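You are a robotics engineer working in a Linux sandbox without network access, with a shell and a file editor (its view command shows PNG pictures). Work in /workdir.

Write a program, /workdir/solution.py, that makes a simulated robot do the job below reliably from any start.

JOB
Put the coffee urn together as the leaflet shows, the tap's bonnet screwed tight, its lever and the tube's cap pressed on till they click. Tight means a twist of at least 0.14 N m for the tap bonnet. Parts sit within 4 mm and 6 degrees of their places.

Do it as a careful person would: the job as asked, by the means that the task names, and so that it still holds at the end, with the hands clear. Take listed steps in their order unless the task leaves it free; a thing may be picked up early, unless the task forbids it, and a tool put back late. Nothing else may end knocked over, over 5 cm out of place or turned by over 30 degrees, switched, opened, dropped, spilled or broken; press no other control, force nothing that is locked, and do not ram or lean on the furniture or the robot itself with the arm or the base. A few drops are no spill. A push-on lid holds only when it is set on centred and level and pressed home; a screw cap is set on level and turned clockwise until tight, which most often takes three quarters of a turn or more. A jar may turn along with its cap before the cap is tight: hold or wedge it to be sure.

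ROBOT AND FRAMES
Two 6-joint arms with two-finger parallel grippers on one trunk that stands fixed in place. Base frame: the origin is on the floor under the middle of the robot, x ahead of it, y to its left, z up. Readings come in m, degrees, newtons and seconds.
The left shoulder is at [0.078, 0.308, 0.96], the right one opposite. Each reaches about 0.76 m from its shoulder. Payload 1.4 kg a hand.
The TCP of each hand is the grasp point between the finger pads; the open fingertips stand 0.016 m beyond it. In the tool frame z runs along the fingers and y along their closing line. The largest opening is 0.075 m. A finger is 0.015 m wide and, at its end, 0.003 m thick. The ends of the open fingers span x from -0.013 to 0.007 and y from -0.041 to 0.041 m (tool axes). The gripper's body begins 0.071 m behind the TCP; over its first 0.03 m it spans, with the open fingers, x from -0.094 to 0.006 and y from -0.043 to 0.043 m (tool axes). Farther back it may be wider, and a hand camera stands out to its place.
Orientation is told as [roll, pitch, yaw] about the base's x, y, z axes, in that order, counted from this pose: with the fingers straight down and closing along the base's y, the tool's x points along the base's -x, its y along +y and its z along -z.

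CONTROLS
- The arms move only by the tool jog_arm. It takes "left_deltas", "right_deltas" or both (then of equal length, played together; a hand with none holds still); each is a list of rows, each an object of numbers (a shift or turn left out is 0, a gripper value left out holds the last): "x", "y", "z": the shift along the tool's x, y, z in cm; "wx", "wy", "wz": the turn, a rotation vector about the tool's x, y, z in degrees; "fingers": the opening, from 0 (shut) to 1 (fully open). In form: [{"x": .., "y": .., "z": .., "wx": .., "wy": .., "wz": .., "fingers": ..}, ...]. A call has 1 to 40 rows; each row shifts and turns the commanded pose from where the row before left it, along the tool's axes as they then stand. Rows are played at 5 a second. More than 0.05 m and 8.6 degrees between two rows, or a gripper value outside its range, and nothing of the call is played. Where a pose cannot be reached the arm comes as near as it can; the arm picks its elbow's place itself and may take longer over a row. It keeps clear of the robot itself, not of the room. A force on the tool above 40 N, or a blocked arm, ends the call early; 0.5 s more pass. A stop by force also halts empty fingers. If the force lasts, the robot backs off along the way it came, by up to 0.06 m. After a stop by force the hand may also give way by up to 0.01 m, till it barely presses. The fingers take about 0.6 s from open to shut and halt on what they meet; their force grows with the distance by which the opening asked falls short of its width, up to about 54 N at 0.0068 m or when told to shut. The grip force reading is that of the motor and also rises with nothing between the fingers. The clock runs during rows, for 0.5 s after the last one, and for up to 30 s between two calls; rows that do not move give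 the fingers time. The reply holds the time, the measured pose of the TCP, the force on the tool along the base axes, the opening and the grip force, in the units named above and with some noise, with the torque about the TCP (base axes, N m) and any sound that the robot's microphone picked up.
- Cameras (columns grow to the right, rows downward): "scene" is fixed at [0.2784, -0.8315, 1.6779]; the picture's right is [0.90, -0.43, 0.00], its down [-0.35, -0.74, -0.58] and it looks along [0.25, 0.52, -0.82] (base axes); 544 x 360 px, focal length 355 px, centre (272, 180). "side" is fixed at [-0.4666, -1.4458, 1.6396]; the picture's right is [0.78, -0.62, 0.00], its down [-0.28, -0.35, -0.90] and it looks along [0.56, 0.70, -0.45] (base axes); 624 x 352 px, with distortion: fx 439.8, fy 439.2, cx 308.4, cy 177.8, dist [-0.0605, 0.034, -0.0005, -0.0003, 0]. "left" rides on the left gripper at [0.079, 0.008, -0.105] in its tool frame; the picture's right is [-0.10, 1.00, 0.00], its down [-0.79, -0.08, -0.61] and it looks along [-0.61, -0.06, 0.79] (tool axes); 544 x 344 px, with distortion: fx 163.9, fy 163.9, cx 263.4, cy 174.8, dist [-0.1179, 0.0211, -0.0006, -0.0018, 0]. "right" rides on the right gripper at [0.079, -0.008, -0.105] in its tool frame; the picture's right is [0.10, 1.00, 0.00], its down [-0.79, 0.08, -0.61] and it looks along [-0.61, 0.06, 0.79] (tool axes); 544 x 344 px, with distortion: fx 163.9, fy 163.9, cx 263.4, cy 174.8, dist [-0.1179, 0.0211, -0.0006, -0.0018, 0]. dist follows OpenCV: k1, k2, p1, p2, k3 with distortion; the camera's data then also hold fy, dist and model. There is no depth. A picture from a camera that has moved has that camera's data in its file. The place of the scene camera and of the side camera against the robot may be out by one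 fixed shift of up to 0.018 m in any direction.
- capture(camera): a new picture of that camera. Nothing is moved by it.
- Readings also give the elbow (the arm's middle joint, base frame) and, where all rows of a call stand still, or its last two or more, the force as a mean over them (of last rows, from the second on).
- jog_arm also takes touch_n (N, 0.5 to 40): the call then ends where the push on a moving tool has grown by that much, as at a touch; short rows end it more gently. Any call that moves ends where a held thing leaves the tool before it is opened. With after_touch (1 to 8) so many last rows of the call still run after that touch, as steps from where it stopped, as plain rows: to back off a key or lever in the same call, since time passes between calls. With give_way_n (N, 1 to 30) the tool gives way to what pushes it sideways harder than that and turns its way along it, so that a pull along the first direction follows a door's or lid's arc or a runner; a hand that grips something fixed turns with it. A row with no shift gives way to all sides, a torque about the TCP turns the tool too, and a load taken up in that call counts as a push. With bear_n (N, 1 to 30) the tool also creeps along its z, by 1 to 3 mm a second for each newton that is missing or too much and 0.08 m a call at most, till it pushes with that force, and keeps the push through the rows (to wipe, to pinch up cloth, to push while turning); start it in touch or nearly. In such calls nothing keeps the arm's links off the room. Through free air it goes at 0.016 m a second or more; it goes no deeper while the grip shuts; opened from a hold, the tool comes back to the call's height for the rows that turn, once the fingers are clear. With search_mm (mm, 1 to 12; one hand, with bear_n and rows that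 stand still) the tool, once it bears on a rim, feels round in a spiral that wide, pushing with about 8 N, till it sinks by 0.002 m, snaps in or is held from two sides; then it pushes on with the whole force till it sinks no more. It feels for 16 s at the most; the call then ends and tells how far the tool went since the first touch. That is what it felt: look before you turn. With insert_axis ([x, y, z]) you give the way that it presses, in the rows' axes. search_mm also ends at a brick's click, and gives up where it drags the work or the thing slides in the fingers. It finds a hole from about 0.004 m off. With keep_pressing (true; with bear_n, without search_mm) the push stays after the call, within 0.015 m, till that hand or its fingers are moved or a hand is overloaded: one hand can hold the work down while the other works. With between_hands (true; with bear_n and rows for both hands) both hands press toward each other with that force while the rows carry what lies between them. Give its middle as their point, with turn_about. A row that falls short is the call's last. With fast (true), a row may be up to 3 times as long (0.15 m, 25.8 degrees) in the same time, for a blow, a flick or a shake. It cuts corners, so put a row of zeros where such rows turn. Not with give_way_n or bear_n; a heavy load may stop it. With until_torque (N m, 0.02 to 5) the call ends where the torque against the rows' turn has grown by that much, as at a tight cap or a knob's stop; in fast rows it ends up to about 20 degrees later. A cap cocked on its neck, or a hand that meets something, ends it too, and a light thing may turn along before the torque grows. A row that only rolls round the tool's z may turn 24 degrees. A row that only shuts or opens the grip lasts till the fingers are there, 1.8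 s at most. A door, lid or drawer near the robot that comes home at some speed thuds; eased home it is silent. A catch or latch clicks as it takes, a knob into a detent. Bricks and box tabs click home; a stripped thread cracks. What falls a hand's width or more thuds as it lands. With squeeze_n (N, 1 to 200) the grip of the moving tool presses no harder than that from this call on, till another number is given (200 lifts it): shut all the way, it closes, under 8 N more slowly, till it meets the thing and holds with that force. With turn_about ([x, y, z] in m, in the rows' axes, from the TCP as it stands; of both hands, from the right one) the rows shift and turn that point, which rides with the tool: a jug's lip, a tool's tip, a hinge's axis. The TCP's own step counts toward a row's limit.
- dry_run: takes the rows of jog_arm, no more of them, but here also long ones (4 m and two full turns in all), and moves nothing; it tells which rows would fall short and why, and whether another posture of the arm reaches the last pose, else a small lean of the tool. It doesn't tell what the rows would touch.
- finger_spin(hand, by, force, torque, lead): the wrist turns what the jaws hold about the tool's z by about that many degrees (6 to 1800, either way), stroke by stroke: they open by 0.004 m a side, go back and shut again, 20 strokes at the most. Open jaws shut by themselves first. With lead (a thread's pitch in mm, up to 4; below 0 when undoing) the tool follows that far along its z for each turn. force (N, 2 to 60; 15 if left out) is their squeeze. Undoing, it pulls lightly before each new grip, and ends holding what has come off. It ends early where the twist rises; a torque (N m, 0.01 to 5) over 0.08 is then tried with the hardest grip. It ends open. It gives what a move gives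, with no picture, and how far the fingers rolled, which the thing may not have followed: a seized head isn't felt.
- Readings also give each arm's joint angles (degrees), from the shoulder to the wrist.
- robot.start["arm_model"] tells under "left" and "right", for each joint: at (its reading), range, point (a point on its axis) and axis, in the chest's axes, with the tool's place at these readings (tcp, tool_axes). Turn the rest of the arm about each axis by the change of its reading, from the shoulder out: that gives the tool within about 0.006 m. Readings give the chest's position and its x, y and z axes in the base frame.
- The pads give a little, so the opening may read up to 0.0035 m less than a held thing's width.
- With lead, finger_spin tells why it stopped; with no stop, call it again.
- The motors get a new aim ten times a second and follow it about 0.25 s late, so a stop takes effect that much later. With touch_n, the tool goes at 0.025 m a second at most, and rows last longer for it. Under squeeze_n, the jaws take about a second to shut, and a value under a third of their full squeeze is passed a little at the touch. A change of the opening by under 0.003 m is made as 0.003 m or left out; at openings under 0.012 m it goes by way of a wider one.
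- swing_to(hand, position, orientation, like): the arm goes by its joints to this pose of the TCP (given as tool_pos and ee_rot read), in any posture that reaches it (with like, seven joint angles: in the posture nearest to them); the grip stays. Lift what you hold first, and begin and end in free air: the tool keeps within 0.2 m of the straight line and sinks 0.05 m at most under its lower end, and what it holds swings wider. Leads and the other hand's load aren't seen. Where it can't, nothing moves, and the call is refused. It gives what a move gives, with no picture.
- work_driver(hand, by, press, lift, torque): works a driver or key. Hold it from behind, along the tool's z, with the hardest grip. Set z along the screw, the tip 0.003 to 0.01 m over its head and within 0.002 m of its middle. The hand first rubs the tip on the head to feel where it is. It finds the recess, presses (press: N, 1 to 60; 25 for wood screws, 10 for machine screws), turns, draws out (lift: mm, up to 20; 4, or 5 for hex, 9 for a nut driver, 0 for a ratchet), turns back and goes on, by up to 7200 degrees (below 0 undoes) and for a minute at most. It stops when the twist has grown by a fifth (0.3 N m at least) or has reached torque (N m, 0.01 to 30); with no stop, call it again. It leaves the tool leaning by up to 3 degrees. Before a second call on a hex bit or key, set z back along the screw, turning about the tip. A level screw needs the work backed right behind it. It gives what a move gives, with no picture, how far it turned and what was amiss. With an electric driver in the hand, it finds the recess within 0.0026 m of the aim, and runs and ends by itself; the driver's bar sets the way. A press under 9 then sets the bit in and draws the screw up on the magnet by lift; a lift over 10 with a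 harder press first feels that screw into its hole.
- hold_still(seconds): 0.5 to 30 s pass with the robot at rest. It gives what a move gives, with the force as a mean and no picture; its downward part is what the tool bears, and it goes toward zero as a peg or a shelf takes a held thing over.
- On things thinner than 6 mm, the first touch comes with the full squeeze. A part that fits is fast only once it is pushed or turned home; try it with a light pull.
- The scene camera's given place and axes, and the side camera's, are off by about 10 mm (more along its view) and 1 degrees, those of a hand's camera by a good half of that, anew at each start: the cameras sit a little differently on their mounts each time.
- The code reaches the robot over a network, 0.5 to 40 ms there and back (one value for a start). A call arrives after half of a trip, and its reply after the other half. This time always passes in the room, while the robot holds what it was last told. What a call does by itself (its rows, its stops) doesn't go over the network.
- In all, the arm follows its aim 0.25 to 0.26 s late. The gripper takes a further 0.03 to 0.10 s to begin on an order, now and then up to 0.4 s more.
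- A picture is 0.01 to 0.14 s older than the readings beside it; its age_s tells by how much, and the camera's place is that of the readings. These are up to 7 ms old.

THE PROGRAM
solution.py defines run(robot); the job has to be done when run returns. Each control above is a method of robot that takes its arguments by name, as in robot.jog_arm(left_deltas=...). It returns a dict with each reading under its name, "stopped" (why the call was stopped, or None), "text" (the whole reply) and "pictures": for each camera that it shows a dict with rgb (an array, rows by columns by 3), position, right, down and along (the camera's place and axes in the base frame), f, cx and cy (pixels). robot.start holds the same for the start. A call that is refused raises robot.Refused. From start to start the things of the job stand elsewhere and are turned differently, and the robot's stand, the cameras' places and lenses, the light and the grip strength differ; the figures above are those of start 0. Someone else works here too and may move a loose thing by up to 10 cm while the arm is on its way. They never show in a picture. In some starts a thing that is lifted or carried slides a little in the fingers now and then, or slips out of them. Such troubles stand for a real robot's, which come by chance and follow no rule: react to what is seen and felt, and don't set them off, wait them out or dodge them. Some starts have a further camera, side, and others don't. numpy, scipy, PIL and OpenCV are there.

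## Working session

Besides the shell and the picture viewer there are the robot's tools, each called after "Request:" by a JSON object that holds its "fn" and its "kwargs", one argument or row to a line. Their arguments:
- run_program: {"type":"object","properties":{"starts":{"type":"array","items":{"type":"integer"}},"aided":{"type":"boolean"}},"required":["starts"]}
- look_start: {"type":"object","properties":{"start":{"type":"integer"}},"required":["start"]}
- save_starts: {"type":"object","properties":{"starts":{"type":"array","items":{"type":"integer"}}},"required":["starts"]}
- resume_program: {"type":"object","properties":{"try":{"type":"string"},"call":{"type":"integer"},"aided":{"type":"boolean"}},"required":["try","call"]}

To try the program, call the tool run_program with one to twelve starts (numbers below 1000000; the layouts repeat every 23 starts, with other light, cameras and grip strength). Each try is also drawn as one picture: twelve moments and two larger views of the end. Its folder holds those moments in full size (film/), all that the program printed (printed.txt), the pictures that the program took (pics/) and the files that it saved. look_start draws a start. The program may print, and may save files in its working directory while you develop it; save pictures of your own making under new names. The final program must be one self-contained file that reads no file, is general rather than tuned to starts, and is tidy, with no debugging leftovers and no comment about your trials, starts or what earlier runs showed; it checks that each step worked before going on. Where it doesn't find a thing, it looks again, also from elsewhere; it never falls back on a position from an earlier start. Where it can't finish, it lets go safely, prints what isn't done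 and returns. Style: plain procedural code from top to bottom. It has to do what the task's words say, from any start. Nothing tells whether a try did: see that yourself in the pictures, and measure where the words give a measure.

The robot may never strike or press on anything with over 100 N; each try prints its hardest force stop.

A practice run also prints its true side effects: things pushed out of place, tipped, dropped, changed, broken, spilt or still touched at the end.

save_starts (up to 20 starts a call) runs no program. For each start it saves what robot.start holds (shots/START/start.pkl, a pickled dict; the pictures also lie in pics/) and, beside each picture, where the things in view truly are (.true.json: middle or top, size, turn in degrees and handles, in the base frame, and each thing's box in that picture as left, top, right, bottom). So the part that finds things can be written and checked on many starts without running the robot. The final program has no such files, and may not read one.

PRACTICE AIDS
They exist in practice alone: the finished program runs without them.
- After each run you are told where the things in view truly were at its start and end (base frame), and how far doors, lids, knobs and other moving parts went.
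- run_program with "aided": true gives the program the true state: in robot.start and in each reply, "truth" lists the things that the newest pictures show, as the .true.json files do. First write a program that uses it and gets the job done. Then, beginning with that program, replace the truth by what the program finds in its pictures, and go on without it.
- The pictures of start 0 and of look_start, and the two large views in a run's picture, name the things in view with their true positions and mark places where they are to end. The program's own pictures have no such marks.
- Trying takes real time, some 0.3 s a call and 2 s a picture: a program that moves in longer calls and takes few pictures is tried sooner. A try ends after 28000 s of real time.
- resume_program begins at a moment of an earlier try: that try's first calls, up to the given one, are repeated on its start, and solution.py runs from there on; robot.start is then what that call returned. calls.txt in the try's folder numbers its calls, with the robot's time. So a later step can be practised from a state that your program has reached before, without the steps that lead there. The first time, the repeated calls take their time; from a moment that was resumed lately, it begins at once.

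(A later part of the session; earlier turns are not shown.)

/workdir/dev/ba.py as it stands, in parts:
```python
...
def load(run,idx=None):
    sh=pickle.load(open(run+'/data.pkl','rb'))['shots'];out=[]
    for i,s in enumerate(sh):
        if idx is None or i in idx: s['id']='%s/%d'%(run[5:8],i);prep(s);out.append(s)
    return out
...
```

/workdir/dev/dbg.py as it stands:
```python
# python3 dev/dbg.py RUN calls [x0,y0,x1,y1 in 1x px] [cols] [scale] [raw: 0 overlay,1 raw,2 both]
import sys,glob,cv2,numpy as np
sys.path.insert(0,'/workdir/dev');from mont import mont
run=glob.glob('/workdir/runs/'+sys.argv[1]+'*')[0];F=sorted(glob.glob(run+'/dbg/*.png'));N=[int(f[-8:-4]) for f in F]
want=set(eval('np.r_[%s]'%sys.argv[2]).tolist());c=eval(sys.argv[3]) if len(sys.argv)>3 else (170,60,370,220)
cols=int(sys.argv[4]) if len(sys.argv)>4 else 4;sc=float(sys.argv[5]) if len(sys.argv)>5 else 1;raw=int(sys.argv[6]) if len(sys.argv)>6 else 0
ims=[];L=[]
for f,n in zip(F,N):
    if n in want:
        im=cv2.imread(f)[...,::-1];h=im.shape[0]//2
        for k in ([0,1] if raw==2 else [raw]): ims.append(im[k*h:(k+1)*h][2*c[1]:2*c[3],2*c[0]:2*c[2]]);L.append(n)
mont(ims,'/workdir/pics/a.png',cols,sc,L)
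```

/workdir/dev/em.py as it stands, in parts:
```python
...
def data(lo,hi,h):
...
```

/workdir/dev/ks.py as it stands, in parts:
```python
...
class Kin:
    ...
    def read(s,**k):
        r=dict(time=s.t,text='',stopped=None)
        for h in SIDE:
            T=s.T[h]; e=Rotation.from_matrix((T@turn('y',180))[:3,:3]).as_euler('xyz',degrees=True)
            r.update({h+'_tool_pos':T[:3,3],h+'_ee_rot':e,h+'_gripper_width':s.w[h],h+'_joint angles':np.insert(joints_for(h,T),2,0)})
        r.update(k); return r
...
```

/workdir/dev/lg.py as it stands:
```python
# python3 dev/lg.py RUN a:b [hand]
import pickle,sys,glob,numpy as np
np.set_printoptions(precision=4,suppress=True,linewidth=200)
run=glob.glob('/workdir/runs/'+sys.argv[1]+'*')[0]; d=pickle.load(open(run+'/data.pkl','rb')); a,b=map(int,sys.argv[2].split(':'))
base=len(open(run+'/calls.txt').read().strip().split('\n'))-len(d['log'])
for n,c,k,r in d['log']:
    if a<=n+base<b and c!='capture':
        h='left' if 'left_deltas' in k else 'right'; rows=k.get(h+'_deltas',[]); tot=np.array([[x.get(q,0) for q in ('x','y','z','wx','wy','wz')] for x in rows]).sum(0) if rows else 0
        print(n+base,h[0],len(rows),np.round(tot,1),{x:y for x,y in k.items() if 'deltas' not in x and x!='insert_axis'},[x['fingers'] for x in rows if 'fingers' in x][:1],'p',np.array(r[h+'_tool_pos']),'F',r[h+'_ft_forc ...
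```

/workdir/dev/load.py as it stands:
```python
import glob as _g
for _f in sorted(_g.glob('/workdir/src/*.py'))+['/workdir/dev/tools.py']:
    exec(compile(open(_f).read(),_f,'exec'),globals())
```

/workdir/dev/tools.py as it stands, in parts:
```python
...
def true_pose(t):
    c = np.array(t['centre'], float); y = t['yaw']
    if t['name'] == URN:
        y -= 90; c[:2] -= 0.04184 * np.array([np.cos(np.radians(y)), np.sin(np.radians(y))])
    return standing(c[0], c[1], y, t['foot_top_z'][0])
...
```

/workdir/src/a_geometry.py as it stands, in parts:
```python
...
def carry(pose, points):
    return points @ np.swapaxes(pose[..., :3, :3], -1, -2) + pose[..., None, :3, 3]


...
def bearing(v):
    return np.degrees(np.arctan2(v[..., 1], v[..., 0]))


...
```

Request:
{"fn": "run_program", "kwargs": {
  "starts": [3,8,11,15],
  "aided": true
}}

```text
start 3: the program crashed; ended at 542 s after 379 calls; force stops 0; side effects: none; picture: runs/028_start3/film.png
truly, at the start (base frame, m): coffee urn middle [0.634, -0.005, 0.87], turned -96.0 degrees; tap plunger middle [0.399, 0.29, 0.789], turned -93.0 degrees; tap spring middle [0.396, 0.235, 0.77], turned -93.0 degrees; sight tube middle [0.39, 0.12, 0.831], turned -93.0 degrees; pump stem middle [0.343, -0.273, 0.835], turned 157.0 degrees; coffee basket middle [0.583, -0.282, 0.775], turned 83.0 degrees; spreader plate middle [0.437, -0.515, 0.748], turned 114.0 degrees; urn lid middle [0.729, 0.268, 0.764], turned -113.0 degrees; tap bonnet middle [0.363, -0.157, 0.749], turned 75.0 degrees; tap lever middle [0.393, 0.177, 0.788], turned -93.0 degrees; tube cap middle [0.481, -0.175, 0.752], turned -108.0 degrees; tap parts board middle [0.394, 0.205, 0.756], turned -93.0 degrees
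truly, at the end (base frame, m): coffee urn middle [0.505, -0.005, 0.87], turned -79.0 degrees; tap plunger middle [0.384, -0.027, 0.845], turned -148.0 degrees; sight tube middle [0.452, -0.116, 0.746], turned 1.0 degrees; pump stem middle [0.343, -0.273, 0.835], turned 157.0 degrees; coffee basket middle [0.583, -0.282, 0.775], turned 83.0 degrees; spreader plate middle [0.437, -0.515, 0.748], turned 114.0 degrees; urn lid middle [0.729, 0.268, 0.764], turned -113.0 degrees; tap bonnet middle [0.384, -0.027, 0.851], turned 90.0 degrees; tap lever middle [0.384, -0.027, 0.887], turned -75.0 degrees; tube cap middle [0.449, -0.2, 0.758], turned -168.0 degrees; tap parts board middle [0.394, 0.205, 0.756], turned -93.0 degrees; leaflet middle [0.803, -0.389, 0.873], turned -92.0 degrees
Trouble: Trouble('the tube cap does not go in')
Traceback (most recent call last):
  File "/workdir/src/j_main.py", line 51, in run
    put_in(fetch(parts_left()[0]))
    ~~~~~~^^^^^^^^^^^^^^^^^^^^^^^^
  File "/workdir/dev/tools.py", line 128, in g
    held = dict(HELD); r = f(*a, **k); after(held, r, *a, **k); return r
                           ~^^^^^^^^^
  File "/workdir/src/h_put.py", line 110, in put_in
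    raise Trouble(f"the {name} does not go in")
<run_path>.Trouble: the tube cap does not go in

During handling of the above exception, another exception occurred:

Traceback (most recent call last):
  File "/workdir/dev/tools.py", line 162, in full
    try: _run(robot)
         ~~~~^^^^^^^
  File "/workdir/src/j_main.py", line 54, in run
    recover(trouble)
    ~~~~~~~^^^^^^^^^
  File "/workdir/dev/tools.py", line 143, in recover
    checkpoint(); note('TROUBLE', repr(trouble), [f.name for f in traceback.extract_tb(trouble.__traceback__) if f.name != 'g'], [state(h) for h in SIDE]); _recover(trouble)
                                                                                                                                                            ~~~~~~~~^^^^^^^^^
  File "/workdir/src/j_main.py", line 35, in recover
    free_hands()
    ~~~~~~~~~~^^
  File "/workdir/src/j_main.py", line 27, in free_hands
    set_down(hand, free_spots(name, [hand])[0])
    ~~~~~~~~^^^^^^^^^^^^^^^^^^^^^^^^^^^^^^^^^^^
  File "/workdir/src/g_handle.py", line 135, in set_down
    expect(hand, name)
    ~~~~~~^^^^^^^^^^^^
  File "/workdir/src/g_handle.py", line 77, in expect
    raise Missing(name)
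<run_path>.Missing: tube cap

start 8: the program ran to its end; ended at 614 s after 421 calls; force stops 0; side effects: none; picture: runs/028_start8/film.png
truly, at the start (base frame, m): coffee urn middle [0.627, 0.124, 0.87], turned -177.0 degrees; tap plunger middle [0.36, 0.349, 0.789], turned -96.0 degrees; tap spring middle [0.354, 0.295, 0.77], turned -96.0 degrees; sight tube middle [0.341, 0.18, 0.831], turned -96.0 degrees; pump stem middle [0.487, -0.181, 0.835], turned 147.0 degrees; coffee basket middle [0.655, -0.182, 0.775], turned 114.0 degrees; spreader plate middle [0.461, -0.361, 0.748], turned 154.0 degrees; urn lid middle [0.606, 0.44, 0.764], turned 52.0 degrees; tap bonnet middle [0.43, 0.358, 0.749], turned 92.0 degrees; tap lever middle [0.348, 0.237, 0.788], turned -96.0 degrees; tube cap middle [0.404, 0.088, 0.752], turned -82.0 degrees; tap parts board middle [0.351, 0.265, 0.756], turned -96.0 degrees
truly, at the end (base frame, m): coffee urn middle [0.512, 0.07, 0.87], turned -156.0 degrees; tap plunger middle [0.461, 0.182, 0.845], turned -143.0 degrees; sight tube middle [0.411, 0.054, 0.91], turned -146.0 degrees; pump stem middle [0.53, 0.03, 0.885], turned -175.0 degrees; coffee basket middle [0.53, 0.031, 0.937], turned 160.0 degrees; spreader plate middle [0.53, 0.031, 0.972], turned -160.0 degrees; urn lid middle [0.53, 0.032, 1.015], turned 6.0 degrees; tap bonnet middle [0.462, 0.181, 0.851], turned 40.0 degrees; tap lever middle [0.461, 0.182, 0.887], turned 23.0 degrees; tube cap middle [0.41, 0.055, 0.99], turned -82.0 degrees; tap parts board middle [0.351, 0.265, 0.756], turned -96.0 degrees
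Trouble: Missing('tap bonnet')

start 11: the program ran to its end; ended at 691 s after 445 calls; force stops 0; side effects: none; picture: runs/028_start11/film.png
truly, at the start (base frame, m): coffee urn middle [0.664, -0.117, 0.87], turned -91.0 degrees; tap plunger middle [0.408, 0.284, 0.789], turned -55.0 degrees; tap spring middle [0.439, 0.239, 0.77], turned -55.0 degrees; sight tube middle [0.505, 0.145, 0.831], turned -55.0 degrees; pump stem middle [0.433, -0.268, 0.835], turned 22.0 degrees; coffee basket middle [0.676, -0.358, 0.775], turned -76.0 degrees; spreader plate middle [0.53, -0.596, 0.748], turned -168.0 degrees; urn lid middle [0.782, 0.186, 0.764], turned 118.0 degrees; tap bonnet middle [0.457, -0.077, 0.749], turned -73.0 degrees; tap lever middle [0.473, 0.191, 0.788], turned -55.0 degrees; tube cap middle [0.525, -0.451, 0.752], turned 10.0 degrees; tap parts board middle [0.456, 0.214, 0.756], turned -55.0 degrees
truly, at the end (base frame, m): coffee urn middle [0.496, -0.054, 0.87], turned -103.0 degrees; tap plunger middle [0.377, -0.026, 0.845], turned -91.0 degrees; sight tube middle [0.445, -0.144, 0.91], turned -85.0 degrees; pump stem middle [0.537, -0.063, 0.885], turned 22.0 degrees; coffee basket middle [0.537, -0.063, 0.937], turned -63.0 degrees; spreader plate middle [0.538, -0.064, 0.972], turned -119.0 degrees; urn lid middle [0.539, -0.064, 1.015], turned 94.0 degrees; tap bonnet middle [0.377, -0.027, 0.851], turned -63.0 degrees; tap lever middle [0.377, -0.026, 0.887], turned -101.0 degrees; tube cap middle [0.446, -0.144, 0.99], turned 47.0 degrees
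Trouble: Missing('coffee urn')
Trouble: Trouble('the right hand was stopped: stopped in row 4 (right hand): the held thing left the tool; the commanded pose is now the measured one')

start 15: the program crashed; ended at 306 s after 176 calls; force stops 0; side effects: none; picture: runs/028_start15/film.png
truly, at the start (base frame, m): coffee urn middle [0.702, -0.042, 0.87], turned 92.0 degrees; tap plunger middle [0.45, 0.307, 0.789], turned -59.0 degrees; tap spring middle [0.478, 0.26, 0.77], turned -59.0 degrees; sight tube middle [0.537, 0.161, 0.831], turned -59.0 degrees; pump stem middle [0.475, -0.316, 0.835], turned 147.0 degrees; coffee basket middle [0.693, -0.329, 0.775], turned 67.0 degrees; spreader plate middle [0.55, -0.522, 0.748], turned 93.0 degrees; urn lid middle [0.749, 0.234, 0.764], turned 107.0 degrees; tap bonnet middle [0.491, -0.118, 0.749], turned 111.0 degrees; tap lever middle [0.508, 0.21, 0.788], turned -59.0 degrees; tube cap middle [0.5, -0.04, 0.752], turned -57.0 degrees; tap parts board middle [0.493, 0.234, 0.756], turned -59.0 degrees
truly, at the end (base frame, m): coffee urn middle [0.511, -0.013, 0.87], turned -117.0 degrees; tap plunger middle [0.424, 0.196, 0.789], turned -105.0 degrees; sight tube middle [0.406, 0.015, 0.832], turned -77.0 degrees; pump stem middle [0.475, -0.316, 0.835], turned 147.0 degrees; coffee basket middle [0.693, -0.329, 0.775], turned 67.0 degrees; spreader plate middle [0.55, -0.522, 0.748], turned 93.0 degrees; urn lid middle [0.749, 0.234, 0.764], turned 107.0 degrees; tap bonnet middle [0.499, -0.402, 0.749], turned 117.0 degrees; tap lever middle [0.384, 0.333, 0.751], turned -58.0 degrees; tube cap middle [0.559, -0.282, 0.752], turned -125.0 degrees
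Trouble: Missing('coffee urn')
Trouble: Missing('tap plunger')
Traceback (most recent call last):
  File "/workdir/dev/tools.py", line 162, in full
    try: _run(robot)
         ~~~~^^^^^^^
  File "/workdir/src/j_main.py", line 51, in run
    put_in(fetch(parts_left()[0]))
           ~~~~~^^^^^^^^^^^^^^^^^
  File "/workdir/src/j_main.py", line 12, in fetch
    options = {hand: best_hold(hand, name) for hand in SIDE}
                     ~~~~~~~~~^^^^^^^^^^^^
  File "/workdir/src/h_put.py", line 29, in best_hold
    taking, putting = ease_of_taking(hand, name, pose_of(name), holds), ease_of_putting(hand, name, holds)
                                                 ~~~~~~~^^^^^^
  File "/workdir/src/c_state.py", line 134, in pose_of
    return tool_pose(name) if name in SIDE else pose_of(ON[name]) @ POSE[name]
                                                                    ~~~~^^^^^^
KeyError: 'tap plunger'
```

```bash
cd /workdir; cat > dev/nt.sh <<'E'
#!/bin/bash
# dev/nt.sh RUN [from to] : notes; without a range the looks are left out
f=$(ls -d /workdir/runs/$1*|head -1)/notes.txt
if [ -z "$2" ]; then grep -v ' look \| orbit \| final ' $f; else awk -v a=$2 -v b=$3 '$1>=a && $1<=b' $f; fi | sed -E 's/ est in urn//; s/true in urn //; s/stopped in row [0-9]+ \([a-z]+ hand\): /!/; s/the force on the to.*//; s/ +/ /g; s/\[ /[/g; s/tap |coffee |sight |pump |urn lid/ /g' | cut -c1-${W:-210}
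E
chmod +x dev/nt.sh; dev/nt.sh 028_start3; dev/nt.sh 028_start15
```

```text
17 26s SURVEY urn est [0.6777 -0.0147] 174 true [0.6756 -0.0094] 174 tilt 0 []
35 80s HAULED right 0.0306 planned [0.5464 -0.0188] -176 urn est [0.5465 0.0028] -167 true [0.5456 0.0081] -166 tilt 0
50 102s TAKEN left pitch 30  plunger [76.9 -309. 58.2] tilt 0.3 | [76. -309.5] z [57. 111.] tilt 1 yaw -17 F [2.1, -0.1, -1.5] w 7.7 
59 114s lowered left -0.2  plunger [165.3 0.7 79.8] tilt 0.1 | [163.4 -0.4] z [79. 133.] tilt 1 yaw -70 F [-1.0, 1.1, -1.3] w 7.6 
62 117s LET GO  plunger [164.1 0.3 79.7] tilt 0.1 | [163.4 -0.4] z [78. 132.] tilt 0 yaw -70
77 137s TAKEN left pitch 30  spring [92.1 -256. 54.1] tilt 0.9 | [91.2 -256.6] z [55. 71.] tilt 0 yaw -15 F [-0.6, 0.1, -1.2] w 16.0 
86 148s lowered left 0.4  spring [164.5 0.2 115.4] tilt 0.1 | [163.4 -0.4] z [114. 131.] tilt 2 yaw -28 F [-0.2, -0.4, 0.7] w 16.0 
89 151s LET GO  spring [163.6 0. 115.7] tilt 0.1 | [164.1 -1.6] z [96. 112.] tilt 0 yaw -27
104 171s TAKEN right pitch 30  bonnet [218.6 116.4 35.1] tilt 0.4 | [219.3 116.5] z [34. 52.] tilt 0 yaw 151 F [0.0, 1.0, -0.7] w 41.2 
113 182s lowered left 12.5  bonnet [161.5 -0.9 120.1] tilt 0.6 | [161.2 -0.9] z [119. 137.] tilt 0 yaw 164 F [-0.1, 0.9, 1.6] w 41.2 !
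123 191s lowered left 1.5  bonnet [163.2 0.9 109. ] tilt 0.5 | [164.3 -0.7] z [108. 126.] tilt 0 yaw 164 F [-0.7, 0.6, 0.9] w 41.2 !
167 293s LET GO  bonnet [163.7 -0. 102.6] tilt 0.4 | [164.3 -0.7] z [102. 120.] tilt 0 yaw 169
182 313s TAKEN left pitch 50  lever [109.1 -202.7 56.7] tilt 2.7 | [107.9 -202. ] z [55. 108.] tilt 0 yaw -17 F [0.2, -0.4, -0.9] w 20.0 
191 326s lowered left 6.5  lever [162.6 2. 131.2] tilt 1.2 | [164.8 1.3] z [129. 182.] tilt 2 yaw 1 F [-0.7, -0.8, 2.0] w 20.0 !
198 333s pressed True  lever [166.3 -4.2 120.8] tilt 0.8 | [166. -0.7] z [121. 173.] tilt 1 yaw 5 F [-3.7, 3.1, 7.9] w 20.0 
200 335s LET GO  lever [166.3 -4.2 120.8] tilt 0.8 | [164.8 -1.5] z [121. 173.] tilt 0 yaw 4
216 358s TAKEN right pitch 55  tube [126.9 -147.6 37.9] tilt 0.3 | [131.9 -144.8] z [37. 212.] tilt 0 yaw -14 F [0.6, -0.4, -1.1] w 11.2 
226 372s lowered left 155.1  tube [38.7 96. 248.2] tilt 6.3 | [60.5 101.3] z [248. 423.] tilt 7 yaw -48 F [-0.9, -0.4, -1.6] w 11.2 !
236 382s lowered left 152.5  tube [26.1 91.7 247.7] tilt 9.5 | [63.3 99.7] z [247. 422.] tilt 10 yaw -47 F [-1.3, -0.3, -1.3] w 11.2 !
249 401s lowered left 1.4  tube [70.3 103.5 92.4] tilt 0.6 | [120.8 118.1] z [133. 274.] tilt 42 yaw -25 F [0.9, -5.0, 4.2] w 11.2 
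252 403s LET GO  tube [69.8 104.5 93. ] tilt 0.7 | [118.2 99.3] z [-2. 15.] tilt 90 yaw -102
267 422s TAKEN right pitch 30 tube cap [107.6 162.4 33.3] tilt 4.7 | [97.8 162.3] z [32. 57.] tilt 0 yaw -28 F [0.0, -0.6, -0.7] w 28.6 
276 435s lowered left 2.9 tube cap [71.5 99.6 247.9] tilt 0.3 | [64.4 100.5] z [246. 271.] tilt 0 yaw -65 F [-1.8, -0.8, -0.3] w 28.6 !
284 443s pressed False tube cap [71.7 99.4 244.7] tilt 0.8 | [65.4 100.3] z [246. 271.] tilt 1 yaw -65 F [-4.1, -1.2, 12.4] w 28.6 
293 452s lowered left 2.5 tube cap [69.9 99.7 247.6] tilt 0.6 | [63.6 101.7] z [246. 271.] tilt 0 yaw -65 F [0.7, 0.2, -0.3] w 28.6 !
301 461s pressed False tube cap [71.1 100.3 244.7] tilt 0.5 | [64.6 101.5] z [246. 271.] tilt 1 yaw -65 F [-3.1, -1.0, 14.1] w 28.6 
311 471s lowered left 1.7 tube cap [72.6 99.3 246.7] tilt 0.2 | [66.6 101.1] z [245. 271.] tilt 1 yaw -65 F [0.0, -0.2, 2.9] w 28.6 
319 479s pressed False tube cap [72.8 98.7 243.9] tilt 0.7 | [66.6 101.1] z [245. 271.] tilt 2 yaw -65 F [-5.5, -2.6, 14.3] w 28.6 
328 488s lowered left 2.3 tube cap [68.3 100. 247.3] tilt 0.5 | [61.7 102.1] z [246. 271.] tilt 1 yaw -65 F [1.2, 0.1, 0.5] w 28.6 !
336 497s pressed False tube cap [68.7 99.9 244.8] tilt 0.8 | [62.7 101.9] z [245. 271.] tilt 2 yaw -65 F [0.0, -0.1, 12.8] w 28.6 
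345 505s lowered left 1.6 tube cap [69.6 98.9 246.6] tilt 0.3 | [63.3 99.7] z [245. 271.] tilt 2 yaw -65 F [-2.2, -1.3, 1.3] w 28.6 
353 513s pressed False tube cap [70.7 96.2 244.4] tilt 0.4 | [64.2 99.6] z [245. 271.] tilt 2 yaw -65 F [-2.8, -1.9, 10.0] w 28.6 
362 522s lowered left 2.6 tube cap [70.5 101.3 247.6] tilt 0.5 | [64. 103.7] z [246. 272.] tilt 2 yaw -65 F [0.7, 0.3, 0.7] w 28.6 !
370 530s pressed False tube cap [72.3 100.1 244.4] tilt 1.3 | [66. 103.3] z [245. 272.] tilt 2 yaw -66 F [-3.4, -2.1, 9.6] w 28.6 
371 532s TROUBLE Trouble('the tube cap does not go in') ['run', 'put_in'] ['F [0.8, 0.5, 0.6] w 35.0 ', 'F [-1.5, -1.2, -0.8] w 28.6 ']
376 540s lowered left 14.6 tube cap [138.9 173.6 14.3] tilt 3.2 | [130.3 177.4] z [11. 37.] tilt 2 yaw -89 F [0.2, -0.5, -0.1] w 28.6 !
378 542s LET GO tube cap [138.9 173.6 14.3] tilt 3.2 | [134. 180.7] z [-3. 38.] tilt 27 yaw -89
379 542s END ['tube cap', ' stem', ' basket', 'spreader plate', ' '] real 948
17 24s SURVEY urn est [0.6597 -0.0419] 2 true [0.6602 -0.0435] 2 tilt 0 []
27 67s TAKEN right pitch 35  bonnet [-169.8 -68.9 33.6] tilt 4.3 | [-171.7 -69.6] z [34. 52.] tilt 0 yaw 20 F [2.1, -0.1, -0.8] w 42.6 
32 77s lowered left 1.9  bonnet [-170.2 -352.6 0.7] tilt 0.3 | [-173.6 -352.7] z [0. 18.] tilt 0 yaw 25 F [0.2, -2.4, 4.6] w 42.1 
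34 80s LET GO  bonnet [-170.2 -352.6 0.7] tilt 0.3 | [-173.6 -352.7] z [0. 18.] tilt 0 yaw 25
45 94s TAKEN right pitch 30 tube cap [-161.4 7.4 32. ] tilt 3.9 | [-162. 7.1] z [31. 56.] tilt 1 yaw -148 F [0.0, -0.4, -0.9] w 28.6 
50 104s lowered left 3.3 tube cap [-108. -236.3 2. ] tilt 0.4 | [-109.4 -234.9] z [0. 26.] tilt 2 yaw 143 F [-2.2, -0.5, 1.0] w 28.4 !
52 107s LET GO tube cap [-108. -236.3 2. ] tilt 0.4 | [-109.4 -234.9] z [0. 25.] tilt 0 yaw 143
71 134s HAULED left 0.012 planned [0.6227 -0.0511] 44 urn est [0.6199 -0.041 ] 46 true [0.6169 -0.048 ] 42 tilt 0
89 164s TROUBLE Missing(' urn') ['run', 'bring_urn_near', 'haul', 'expect'] ['F [0.6, 1.1, 1.1] w 27.9 ', 'F [0.1, 0.8, -0.4] w 28.1 ']
106 190s FIND  urn None -> [0.5175 0.0146] true [0.517 0.0128]
106 190s RECOVERED [] [(' urn', [0.5, 0.051, 0.87], 0)]
123 218s HAULED right 0.012 planned [0.5384 -0.0189] 154 urn est [0.55 -0.0306] 148 true [0.5483 -0.032 ] 153 tilt 0
140 248s FIND  parts board [0.4949 0.2363] -> None true [0.421 0.111]
143 258s TROUBLE Missing(' plunger') ['run', 'fetch', 'take', 'approach', 'expect'] ['F [0.4, 0.2, -0.1] w 24.8 ', 'F [-0.2, -0.8, 1.1] w 13.9 ']
159 279s RECOVERED [' plunger'] [(' plunger', [0.424, 0.196, 0.789], 0)]
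176 306s FIND  parts board [0.4949 0.2363] -> None true [0.421 0.111]
176 306s END [' plunger', ' spring', ' bonnet', ' lever', ' tube', 'tube cap', ' stem', ' basket', 'spreader plate', ' '] real 435
```

```bash
cd /workdir && dev/nt.sh 028_start15 53 143; python3 dev/lg.py 028_start15 62:125 | cut -c1-200
```

```text
53 107s look right cap 0.96/53/0 !urn 0.49/41/2 bonnet 0.92/25/1 stem 0.92/167/5 basket 0.84/87/2 plate 0.97/65/0 
57 118s look left urn 0.72/154/4 !tube 0.53/17/1 lid 0.96/105/3 
59 120s look left urn 0.69/151/2 lid 0.96/113/4 
69 133s look left !urn 0.34/129/5 board 1.00/81/2 plunger 0.64/28/0 spring 0.86/14/0 lever 0.97/30/0 tube 1.00/78/0 lid 0.97/65/1 
71 134s look left urn 0.61/155/1 board 1.00/77/1 plunger 0.71/28/0 spring 0.86/14/0 lever 1.00/26/0 tube 1.00/73/0 lid 0.94/68/0 
71 134s HAULED left 0.012 planned [0.6227 -0.0511] 44 urn est [0.6199 -0.041 ] 46 true [0.6169 -0.048 ] 42 tilt 0
75 147s look right urn 0.77/154/8 board 1.00/66/2 plunger 0.85/26/0 spring 0.86/14/0 lever 1.00/26/0 tube 1.00/59/0 lid 0.89/47/1 
77 149s look right urn 0.56/147/5 board 1.00/77/0 plunger 0.64/28/0 spring 0.79/14/0 lever 1.00/26/0 tube 1.00/76/0 lid 0.92/65/0 
87 162s look right !urn 0.40/151/10 !board 0.00/9/0 
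89 164s look right !urn 0.45/182/9 !board 0.00/11/0 !plunger 0.00/13/0 
89 164s TROUBLE Missing(' urn') ['run', 'bring_urn_near', 'haul', 'expect'] ['F [0.6, 1.1, 1.1] w 27.9 ', 'F [0.1, 0.8, -0.4] w 28.1 ']
106 190s FIND  urn None -> [0.5175 0.0146] true [0.517 0.0128]
106 190s RECOVERED [] [(' urn', [0.5, 0.051, 0.87], 0)]
109 201s look right urn 0.89/249/4 bonnet 1.00/12/0 cap 1.00/14/0 stem 0.90/69/0 basket 0.77/31/0 plate 1.00/44/0 lid 0.85/13/0 
111 203s look right urn 0.78/281/1 bonnet 0.83/12/0 cap 1.00/17/0 stem 0.87/55/0 !basket 0.00/13/0 plate 1.00/29/0 
121 217s look right !urn 0.54/226/4 bonnet 1.00/20/1 cap 1.00/25/1 stem 0.92/141/0 basket 0.68/78/0 plate 0.90/40/0 !lid 0.00/23/0 
123 218s look right urn 0.66/270/5 !tube 0.00/9/0 bonnet 1.00/24/1 cap 1.00/24/2 stem 0.93/135/1 basket 0.74/74/0 plate 0.86/42/0 lid 0.75/12/0 
123 218s HAULED right 0.012 planned [0.5384 -0.0189] 154 urn est [0.55 -0.0306] 148 true [0.5483 -0.032 ] 153 tilt 0
125 224s look left urn 0.76/252/1 !board 0.00/60/0 !plunger 0.00/26/0 !spring 0.00/14/0 !lever 0.00/25/0 !tube 0.00/47/0 bonnet 0.92/12/1 cap 1.00/14/0 stem 0.88/56/0 plate 1.00/31/0 lid 1.00/61/0 
127 227s look right urn 0.68/281/1 !board 0.03/40/0 !plunger 0.00/23/0 !spring 0.00/14/0 !lever 0.00/25/0 !tube 0.00/35/0 bonnet 1.00/20/0 cap 1.00/15/1 stem 0.83/96/0 basket 0.83/59/0 plate 1.00/61/0 
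140 248s FIND  parts board [0.4949 0.2363] -> None true [0.421 0.111]
143 258s look left !plunger 0.00/38/0 urn 0.69/261/2 !board 0.00/86/0 !spring 0.00/16/0 !lever 0.00/30/0 !tube 0.00/65/0 cap 1.00/14/2 plate 0.56/9/0 lid 0.98/55/0 
143 258s TROUBLE Missing(' plunger') ['run', 'fetch', 'take', 'approach', 'expect'] ['F [0.4, 0.2, -0.1] w 24.8 ', 'F [-0.2, -0.8, 1.1] w 13.9 ']
62 l 1 [0 0 0 0 0 0] {'squeeze_n': 50} [0.0] p [0.6481 0.073  0.9659] F [-0.6, -0.1, 0.6] w 0.0127 51.4  
63 l 9 [  3.    0.1  -5.7 -12.1 -15.3  -7.7] {} [] p [0.589  0.0669 0.9672] F [8.4, 0.7, -0.5] w 0.0127 51.6  
64 l 9 [ 2.6 -0.1 -4.2 -7.8 -8.5 -6.7] {} [] p [0.5441 0.0428 0.9661] F [2.6, 3.5, -0.6] w 0.0127 51.9  
65 l 9 [ 1.1 -0.1 -1.7 -3.2 -4.7 -2.7] {} [] p [0.5266 0.0318 0.9662] F [-0.1, 5.1, 0.3] w 0.0127 51.8  
66 l 2 [ 0.3 -0.4  0.1  0.7  0.1 -0.8] {} [] p [0.5267 0.031  0.9657] F [-4.2, 6.3, 0.2] w 0.0127 51.8  
67 l 2 [-1.1  1.1  0.3 -1.  -3.3  3.5] {} [] p [0.5268 0.0335 0.9661] F [2.4, -1.9, 1.0] w 0.0127 51.1  
68 l 1 [0 0 0 0 0 0] {} [0.37333333333333335] p [0.5267 0.0331 0.966 ] F [-0.2, 0.6, 0.3] w 0.0279 0.0  
70 l 4 [-1.7 -2.1 -3.6  0.   0.1 -0. ] {} [] p [0.5037 0.0228 1.0025] F [1.6, -2.0, -0.1] w 0.0279 0.0  
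72 l 19 [-25.4  45.4   6.3 -29.7  33.2  41.1] {} [] p [0.264  0.5042 1.1094] F [0.2, 0.4, 0.6] w 0.0279 0.1  
73 r 1 [0 0 0 0 0 0] {} [0.37333333333333335] p [ 0.2671 -0.5011  1.1129] F [0.5, 0.5, -0.3] w 0.0267 0.1  
74 r 21 [-35.5  51.5   9.5 -20.9 -64.4 -94.6] {} [] p [0.4637 0.0042 1.0598] F [0.3, 0.9, 1.5] w 0.0267 0.0  
76 r 6 [2.9 3.7 7.9 1.4 1.2 0.5] {} [] p [0.5148 0.0262 0.9888] F [-0.1, -0.4, 0.2] w 0.0267 0.0  
78 r 3 [ 1.1  1.5  2.8 -0.   0.   0.2] {} [] p [0.5333 0.0382 0.9632] F [-2.3, -1.4, 0.5] w 0.0267 0.0  
79 r 2 [ 0.6  0.4  0.5 -0.2  1.  -0.5] {} [] p [0.5357 0.0366 0.9546] F [1.0, 0.6, 0.4] w 0.0267 0.1  
80 r 1 [0 0 0 0 0 0] {'squeeze_n': 50} [0.0] p [0.5359 0.0356 0.9537] F [-1.1, -0.9, 0.3] w 0.0132 47.8  
81 r 9 [-0.1  1.8 -3.2 -5.4 -6.6 -3.3] {} [] p [0.5016 0.0354 0.9542] F [6.8, 3.1, 0.3] w 0.0129 47.0  
82 r 9 [  1.8   1.9  -6.  -10.9 -12.8  -4.4] {} [] p [ 0.447  -0.0004  0.9558] F [6.4, 5.1, -2.5] w 0.0129 46.8  
83 r 9 [  3.7   1.5  -8.  -17.5 -18.3 -10.7] {} [] p [ 0.4121 -0.082   0.9558] F [-0.8, 5.8, -1.1] w 0.0132 48.2  
84 r 2 [ 1.  -0.3 -0.1 -0.5  2.2  0. ] {} [] p [ 0.4203 -0.0824  0.9586] F [-3.3, 5.9, 2.2] w 0.013 47.2  
85 r 2 [-2.  -0.4  0.6  1.2 -5.5 -4. ] {} [] p [ 0.4152 -0.0793  0.9587] F [3.6, 5.1, -3.8] w 0.0132 47.2  
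86 r 1 [0 0 0 0 0 0] {} [0.37333333333333335] p [ 0.4166 -0.0822  0.9583] F [2.1, 0.5, -0.7] w 0.0281 0.1  
88 r 4 [-1.6 -2.  -3.6  0.  -0.   0. ] {} [] p [ 0.4127 -0.1064  0.9941] F [0.1, 0.8, -0.4] w 0.0281 0.0  
90 l 1 [0 0 0 0 0 0] {} [0.18666666666666668] p [0.2642 0.5035 1.1092] F [1.9, 1.2, 1.3] w 0.0139 0.0  
91 r 1 [0 0 0 0 0 0] {} [0.18666666666666668] p [ 0.413  -0.1061  0.9949] F [-0.3, 0.2, -0.8] w 0.0137 0.0  
92 r 26 [ 24.  -25.6 -35.6  63.1  63.7 138.3] {} [] p [ 0.266  -0.5042  1.1067] F [1.4, -0.8, 1.6] w 0.0137 0.1  
93 l 15 [  2.1 -42.8  -1.   34.7   0.1  77.8] {} [] p [0.2812 0.113  1.1113] F [-0.6, 0.7, -1.3] w 0.0139 0.0  
95 l 9 [  0.9  20.3  -0.3 -16.4   0.3 -36.7] {} [] p [0.3484 0.3029 1.1098] F [0.9, 0.8, 1.5] w 0.0139 0.0  
97 l 10 [  0.9  22.4  -0.4 -18.2  -0.2 -41.1] {} [] p [0.2632 0.5026 1.1075] F [-0.6, -0.2, -0.7] w 0.0139 0.0  
99 r 15 [  2.1  42.8  -1.2 -34.4   0.2 -77.4] {} [] p [ 0.2824 -0.1146  1.1148] F [-1.1, -0.4, -0.8] w 0.0137 0.2  
100 r 3 [ 0.2  0.1  0.5  0.3 -0.1 -0.3] {} [] p [ 0.2814 -0.1137  1.1076] F [1.8, 0.3, 1.8] w 0.0137 0.2  
102 r 9 [  0.7 -20.2  -0.6  16.3  -0.1  36.6] {} [] p [ 0.3516 -0.3021  1.1108] F [-1.4, 0.0, -0.7] w 0.0137 0.0  
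104 r 9 [  1.3 -22.6  -0.4  18.    0.4  41. ] {} [] p [ 0.2646 -0.5045  1.1096] F [1.2, -0.6, 1.5] w 0.0137 0.0  
107 r 1 [0 0 0 0 0 0] {} [0.37333333333333335] p [ 0.2652 -0.5038  1.1096] F [0.5, -0.5, 1.3] w 0.0277 0.0  
108 r 17 [ 31.8  31.8  -7.5 -29.9  -2.6  37.8] {} [] p [ 0.3508 -0.0326  1.0747] F [-0.2, -2.2, -1.8] w 0.0277 0.1  
110 r 6 [ 1.2 -3.3  8.4  0.1  0.  -0.1] {} [] p [ 0.39   -0.0367  0.9914] F [-1.9, -2.4, -0.7] w 0.0277 0.0  
112 r 3 [ 0.6 -1.2  2.7  0.2  0.3 -0.2] {} [] p [ 0.4    -0.0365  0.9633] F [-0.4, 0.5, 1.4] w 0.0277 0.1  
113 r 2 [ 0.2 -0.3  0.8 -0.1 -0.  -0. ] {} [] p [ 0.404  -0.0355  0.9557] F [-1.6, -1.0, 0.3] w 0.0277 0.0  
114 r 1 [0 0 0 0 0 0] {'squeeze_n': 50} [0.0] p [ 0.4043 -0.0351  0.9559] F [-1.1, -0.1, 3.8] w 0.0127 51.2  
115 r 9 [-10.4  -0.2   3.6  -9.6  25.8 -24.2] {} [] p [ 0.4656 -0.1121  0.9553] F [-6.5, 0.8, 3.9] w 0.0127 51.0  
116 r 9 [ -5.   -0.3   1.1  -3.    6.5 -12.8] {} [] p [ 0.4974 -0.1359  0.956 ] F [-6.5, 1.9, 2.2] w 0.0129 51.5  
117 r 9 [ 1.6 -0.  -0.7  0.8 -9.2  3. ] {} [] p [ 0.5021 -0.1382  0.9558] F [6.7, 2.4, -0.3] w 0.0127 51.5  
118 r 2 [ 2.  -0.  -1.   2.3  5.2  3.5] {} [] p [ 0.4897 -0.1397  0.9565] F [8.3, 0.5, 1.3] w 0.0127 51.2  
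119 r 2 [-1.3 -0.1  0.3  0.  -3.6  2. ] {} [] p [ 0.4913 -0.1417  0.9556] F [-0.1, -0.4, 3.2] w 0.0127 51.7  
120 r 1 [0 0 0 0 0 0] {} [0.37333333333333335] p [ 0.4895 -0.1413  0.9542] F [-1.8, 1.1, 0.6] w 0.0279 0.0  
122 r 4 [-0.7  1.7 -4.1  0.   0.   0. ] {} [] p [ 0.4734 -0.1493  0.9918] F [-0.2, -0.6, 0.3] w 0.0279 0.1  
124 l 10 [  0.6 -22.6  -0.6  18.5  -0.2  41.1] {} [] p [0.3514 0.2982 1.1113] F [0.4, -1.7, 0.3] w 0.0139 0.1  
```

View /workdir/runs/028_start15/film.png

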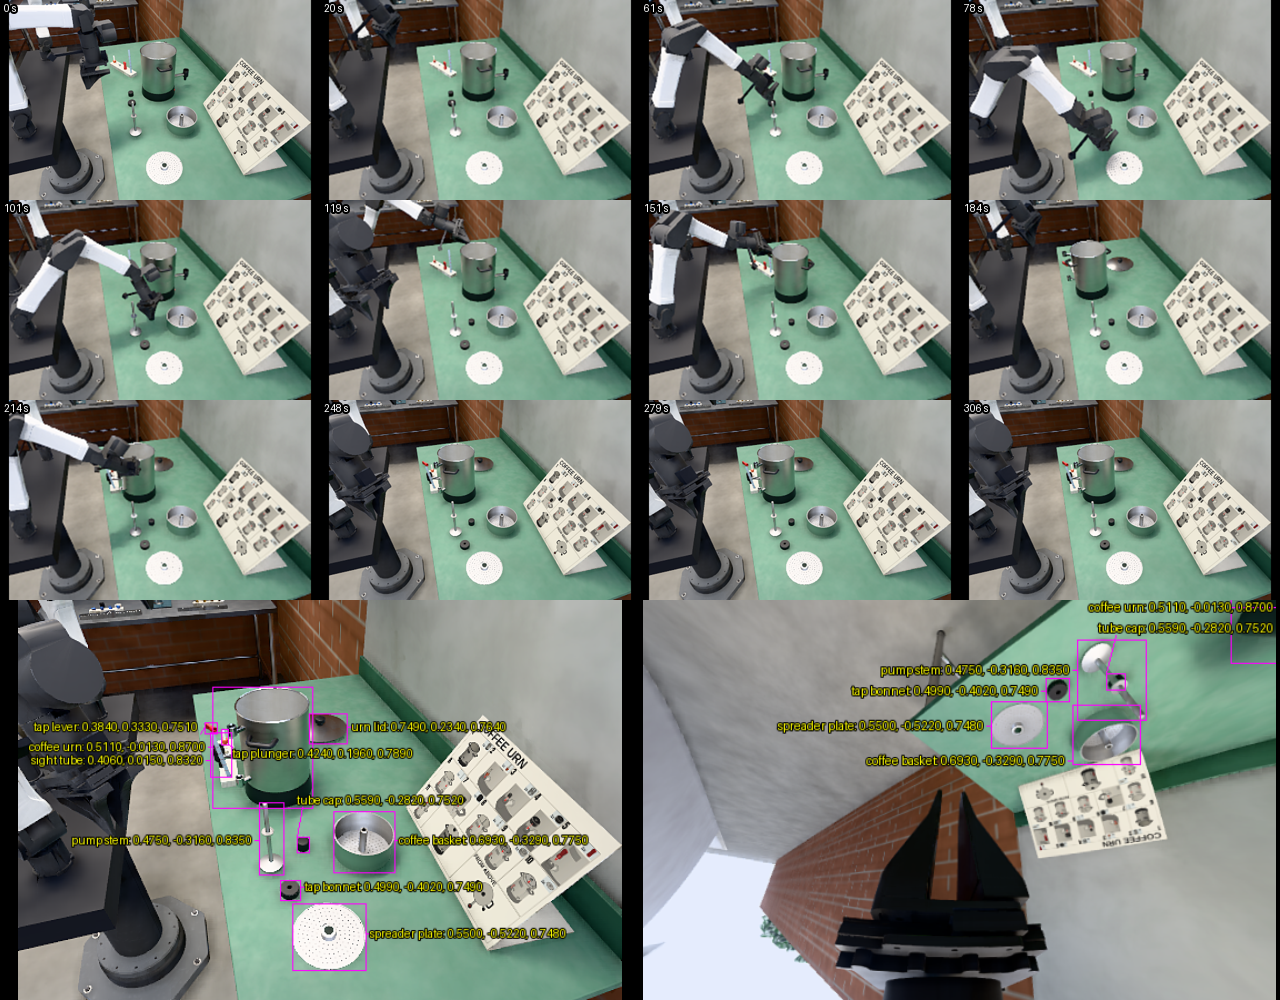

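```bash
cd /workdir && cat > dev/t9.py <<'E'
exec(open('/workdir/dev/load.py').read())
d=pickle.load(open('/workdir/runs/028_start15/data.pkl','rb'))
for s in d['shots']:
    if 57<=s['n']<=125 and URN in s['pose']:
        P=s['pose'][URN]; T=true_pose(s['truth'][URN]); B=s['truth'][BOARD]
        print(s['n'],s['cam'],P[:2,3],'%.0f'%bearing(P[:,0]),'true',T[:2,3],'%.0f'%bearing(T[:,0]),'board',B['centre'],B['yaw'])
for n,c,k,r in d['log']:
    if 78<=n<=87 and 'truth' in r:
        t={x['name']:x for x in (r['truth'] if isinstance(r['truth'],list) else r['truth']['things'])}
        if URN in t: T=true_pose(t[URN]); print(n,c,r['right_tool_pos'],r['right_ee_rot'],'urn',T[:2,3],'%.0f'%bearing(T[:,0]),t[URN].get('tilt'),'handle',carry(T,np.array([[0,.122,.216]]))[0], t[BOARD]['centre'] if BOARD in t else '')
E
python3 dev/t9.py; python3 dev/dbg.py 028_start15 "69,77,87,89" "(0,0,544,344)" 2 0.7 0
```

```text
57 left [ 0.6597 -0.0415] 2 true [ 0.6602 -0.0435] 2 board [0.493, 0.234, 0.756] -59.0
59 left [ 0.6599 -0.0416] 2 true [ 0.6602 -0.0435] 2 board [0.493, 0.234, 0.756] -59.0
69 left [ 0.6233 -0.0384] 44 true [ 0.6169 -0.048 ] 42 board [0.493, 0.234, 0.756] -59.0
71 left [ 0.6232 -0.0384] 44 true [ 0.6169 -0.048 ] 42 board [0.493, 0.234, 0.756] -59.0
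75 right [ 0.6199 -0.041 ] 46 true [ 0.6169 -0.048 ] 42 board [0.493, 0.234, 0.756] -59.0
77 right [ 0.6207 -0.042 ] 44 true [ 0.6169 -0.048 ] 42 board [0.493, 0.234, 0.756] -59.0
87 right [ 0.5426 -0.0374] 102 true [0.517  0.0128] 114 board [0.451, 0.21, 0.756] -83.0
89 right [ 0.5426 -0.0374] 102 true [0.517  0.0128] 114 board [0.451, 0.21, 0.756] -83.0
109 right [0.5175 0.0146] 114 true [0.517  0.0128] 114 board [0.451, 0.21, 0.756] -83.0
111 right [0.5175 0.015 ] 114 true [0.517  0.0128] 114 board [0.451, 0.21, 0.756] -83.0
121 right [ 0.5644 -0.04  ] 151 true [ 0.5483 -0.032 ] 153 board [0.421, 0.111, 0.756] -92.0
123 right [ 0.5644 -0.04  ] 151 true [ 0.5483 -0.032 ] 153 board [0.421, 0.111, 0.756] -92.0
125 left [ 0.55   -0.0306] 148 true [ 0.5483 -0.032 ] 153 board [0.421, 0.111, 0.756] -92.0
78 jog_arm [0.5333, 0.0382, 0.9632] [-63.5, -38.3, 95.5] urn [ 0.6164 -0.0464] 41 0 handle [0.5364 0.0456 0.956 ] [0.493, 0.234, 0.756]
79 jog_arm [0.5357, 0.0366, 0.9546] [-62.3, -37.4, 94.4] urn [ 0.6164 -0.0464] 41 0 handle [0.5364 0.0456 0.956 ] [0.493, 0.234, 0.756]
80 jog_arm [0.5359, 0.0356, 0.9537] [-62.3, -36.0, 94.7] urn [ 0.6164 -0.0464] 41 0 handle [0.5364 0.0456 0.956 ] [0.493, 0.234, 0.756]
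81 jog_arm [0.5016, 0.0354, 0.9542] [-63.5, -34.3, 106.0] urn [ 0.603  -0.0263] 55 0 handle [0.5031 0.0437 0.956 ] [0.493, 0.234, 0.756]
82 jog_arm [0.447, -0.0004, 0.9558] [-64.8, -37.7, 124.6] urn [ 0.5676 -0.0098] 77 6 handle [0.4487 0.0177 0.951 ] [0.493, 0.234, 0.756]
83 jog_arm [0.4121, -0.082, 0.9558] [-64.9, -37.6, 153.4] urn [ 0.517  -0.0121] 111 10 handle [ 0.4031 -0.0558  0.947 ] [0.454, 0.209, 0.756]
84 jog_arm [0.4203, -0.0824, 0.9586] [-65.0, -36.2, 153.5] urn [ 0.5213 -0.0105] 113 10 handle [ 0.409  -0.0582  0.951 ] [0.454, 0.209, 0.756]
85 jog_arm [0.4152, -0.0793, 0.9587] [-66.9, -34.9, 155.8] urn [ 0.5183 -0.0085] 113 9 handle [ 0.406  -0.0562  0.95  ] [0.452, 0.208, 0.756]
86 jog_arm [0.4166, -0.0822, 0.9583] [-66.1, -36.5, 153.8] urn [0.517  0.0128] 114 0 handle [ 0.4056 -0.0368  0.956 ] [0.451, 0.21, 0.756]Traceback (most recent call last):
  File "/workdir/dev/t9.py", line 10, in <module>
    if URN in t: T=true_pose(t[URN]); print(n,c,r['right_tool_pos'],r['right_ee_rot'],'urn',T[:2,3],'%.0f'%bearing(T[:,0]),t[URN].get('tilt'),'handle',carry(T,np.array([[0,.122,.216]]))[0], t[BOARD]['centre'] if BOARD in t else '')
                                                ~^^^^^^^^^^^^^^^^^^
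KeyError: 'right_tool_pos'
```

View /workdir/pics/a.png

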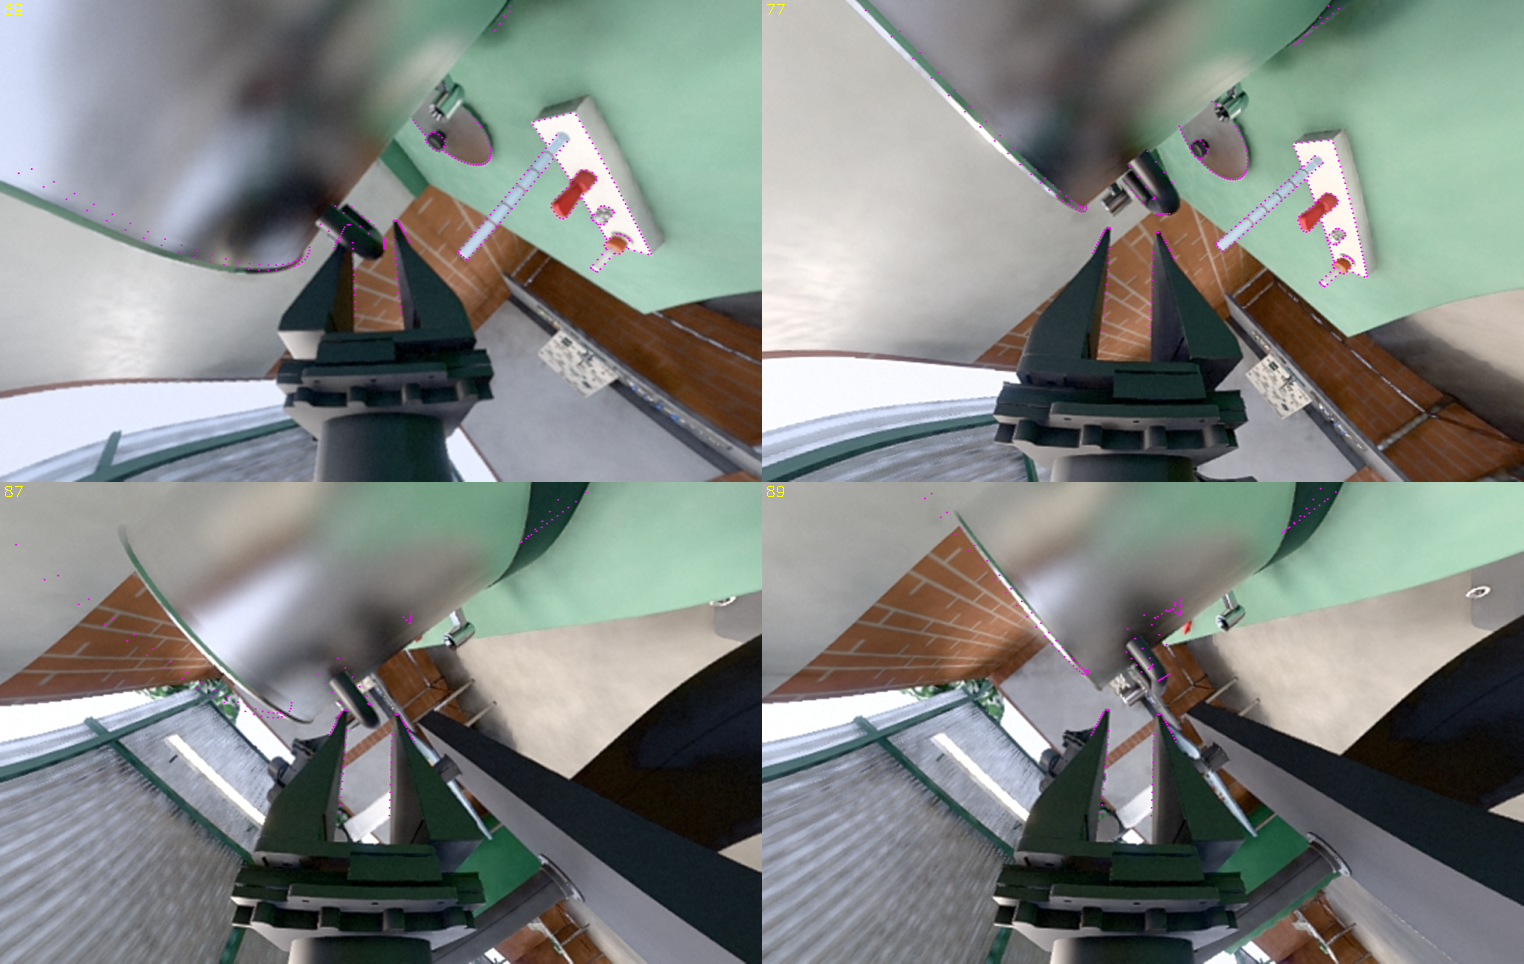

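```bash
cd /workdir && W=260 dev/nt.sh 028_start3 200 253 | sed -E 's/ !?(basket|plate|lid|cap|stem|board) [0-9.]+\/[0-9]+\/[0-9]+//g'; python3 dev/dbg.py 028_start3 "216:253" "(190,40,350,220)" 6 0.85 0
```

```text
200 335s LET GO  lever [166.3 -4.2 120.8] tilt 0.8 | [164.8 -1.5] z [121. 173.] tilt 0 yaw 4
202 338s look left urn 0.71/255/3 tube 0.85/55/3 
204 341s look right urn 0.76/262/2 tube 1.00/41/1 
209 350s look right tube 1.00/60/0 urn 0.66/143/1 
211 352s look right tube 0.99/76/0 !urn 0.53/137/3 
216 358s look right tube 1.00/74/0 urn 0.80/129/11 | held err [-1.6 3.4 -0.4] tilt est 0.3 true 0
216 358s TAKEN right pitch 55  tube [126.9 -147.6 37.9] tilt 0.3 | [131.9 -144.8] z [37. 212.] tilt 0 yaw -14 F [0.6, -0.4, -1.1] w 11.2 
218 363s look right tube 0.96/73/0 urn 0.68/132/2 | held err [-0.6 2.2 -0.2] tilt est 0.4 true 0
220 365s look right tube 1.00/73/0 urn 0.70/150/7 | held err [-1.4 2.8 -0.2] tilt est 0.5 true 1
222 366s look right tube 1.00/73/0 urn 0.69/150/0 | held err [-0.8 2.1 0.7] tilt est 0.0 true 0
226 372s lowered left 155.1  tube [38.7 96. 248.2] tilt 6.3 | [60.5 101.3] z [248. 423.] tilt 7 yaw -48 F [-0.9, -0.4, -1.6] w 11.2 !
227 372s look right tube 0.95/64/2 !urn 0.54/94/2 | held err [-9.7 -0.9 1.8] tilt est 0.9 true 7
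229 374s look right tube 0.98/62/0 urn 0.68/68/2 | held err [-7.9 0.3 2.2] tilt est 3.0 true 7
231 375s look right tube 0.90/62/0 !urn 0.53/79/2 | held err [-7.5 1. 1.2] tilt est 0.9 true 5
233 376s look right tube 0.97/62/0 !urn 0.54/91/0 | held err [-6.9 -0.1 0.5] tilt est 0.7 true 4
236 382s lowered left 152.5  tube [26.1 91.7 247.7] tilt 9.5 | [63.3 99.7] z [247. 422.] tilt 10 yaw -47 F [-1.3, -0.3, -1.3] w 11.2 !
237 382s look right tube 0.70/56/3 urn 0.85/46/2 | held err [-19.8 -4.8 3.6] tilt est 2.7 true 10
239 384s look right tube 0.75/53/1 urn 0.87/39/1 | held err [-14.9 -4.4 3.5] tilt est 1.3 true 10
241 385s look right tube 0.77/53/1 urn 0.70/46/0 | held err [-13.2 -1.8 3.4] tilt est 2.6 true 9
243 386s look right tube 0.87/52/0 urn 0.90/42/1 | held err [-12.2 -1.1 3. ] tilt est 1.0 true 7
249 401s lowered left 1.4  tube [70.3 103.5 92.4] tilt 0.6 | [120.8 118.1] z [133. 274.] tilt 42 yaw -25 F [0.9, -5.0, 4.2] w 11.2 
250 401s look right !tube 0.00/40/0 urn 0.75/131/2 | held err [-54.4 -21.2 24.6] tilt est 0.7 true 42
252 403s LET GO  tube [69.8 104.5 93. ] tilt 0.7 | [118.2 99.3] z [-2. 15.] tilt 90 yaw -102
```

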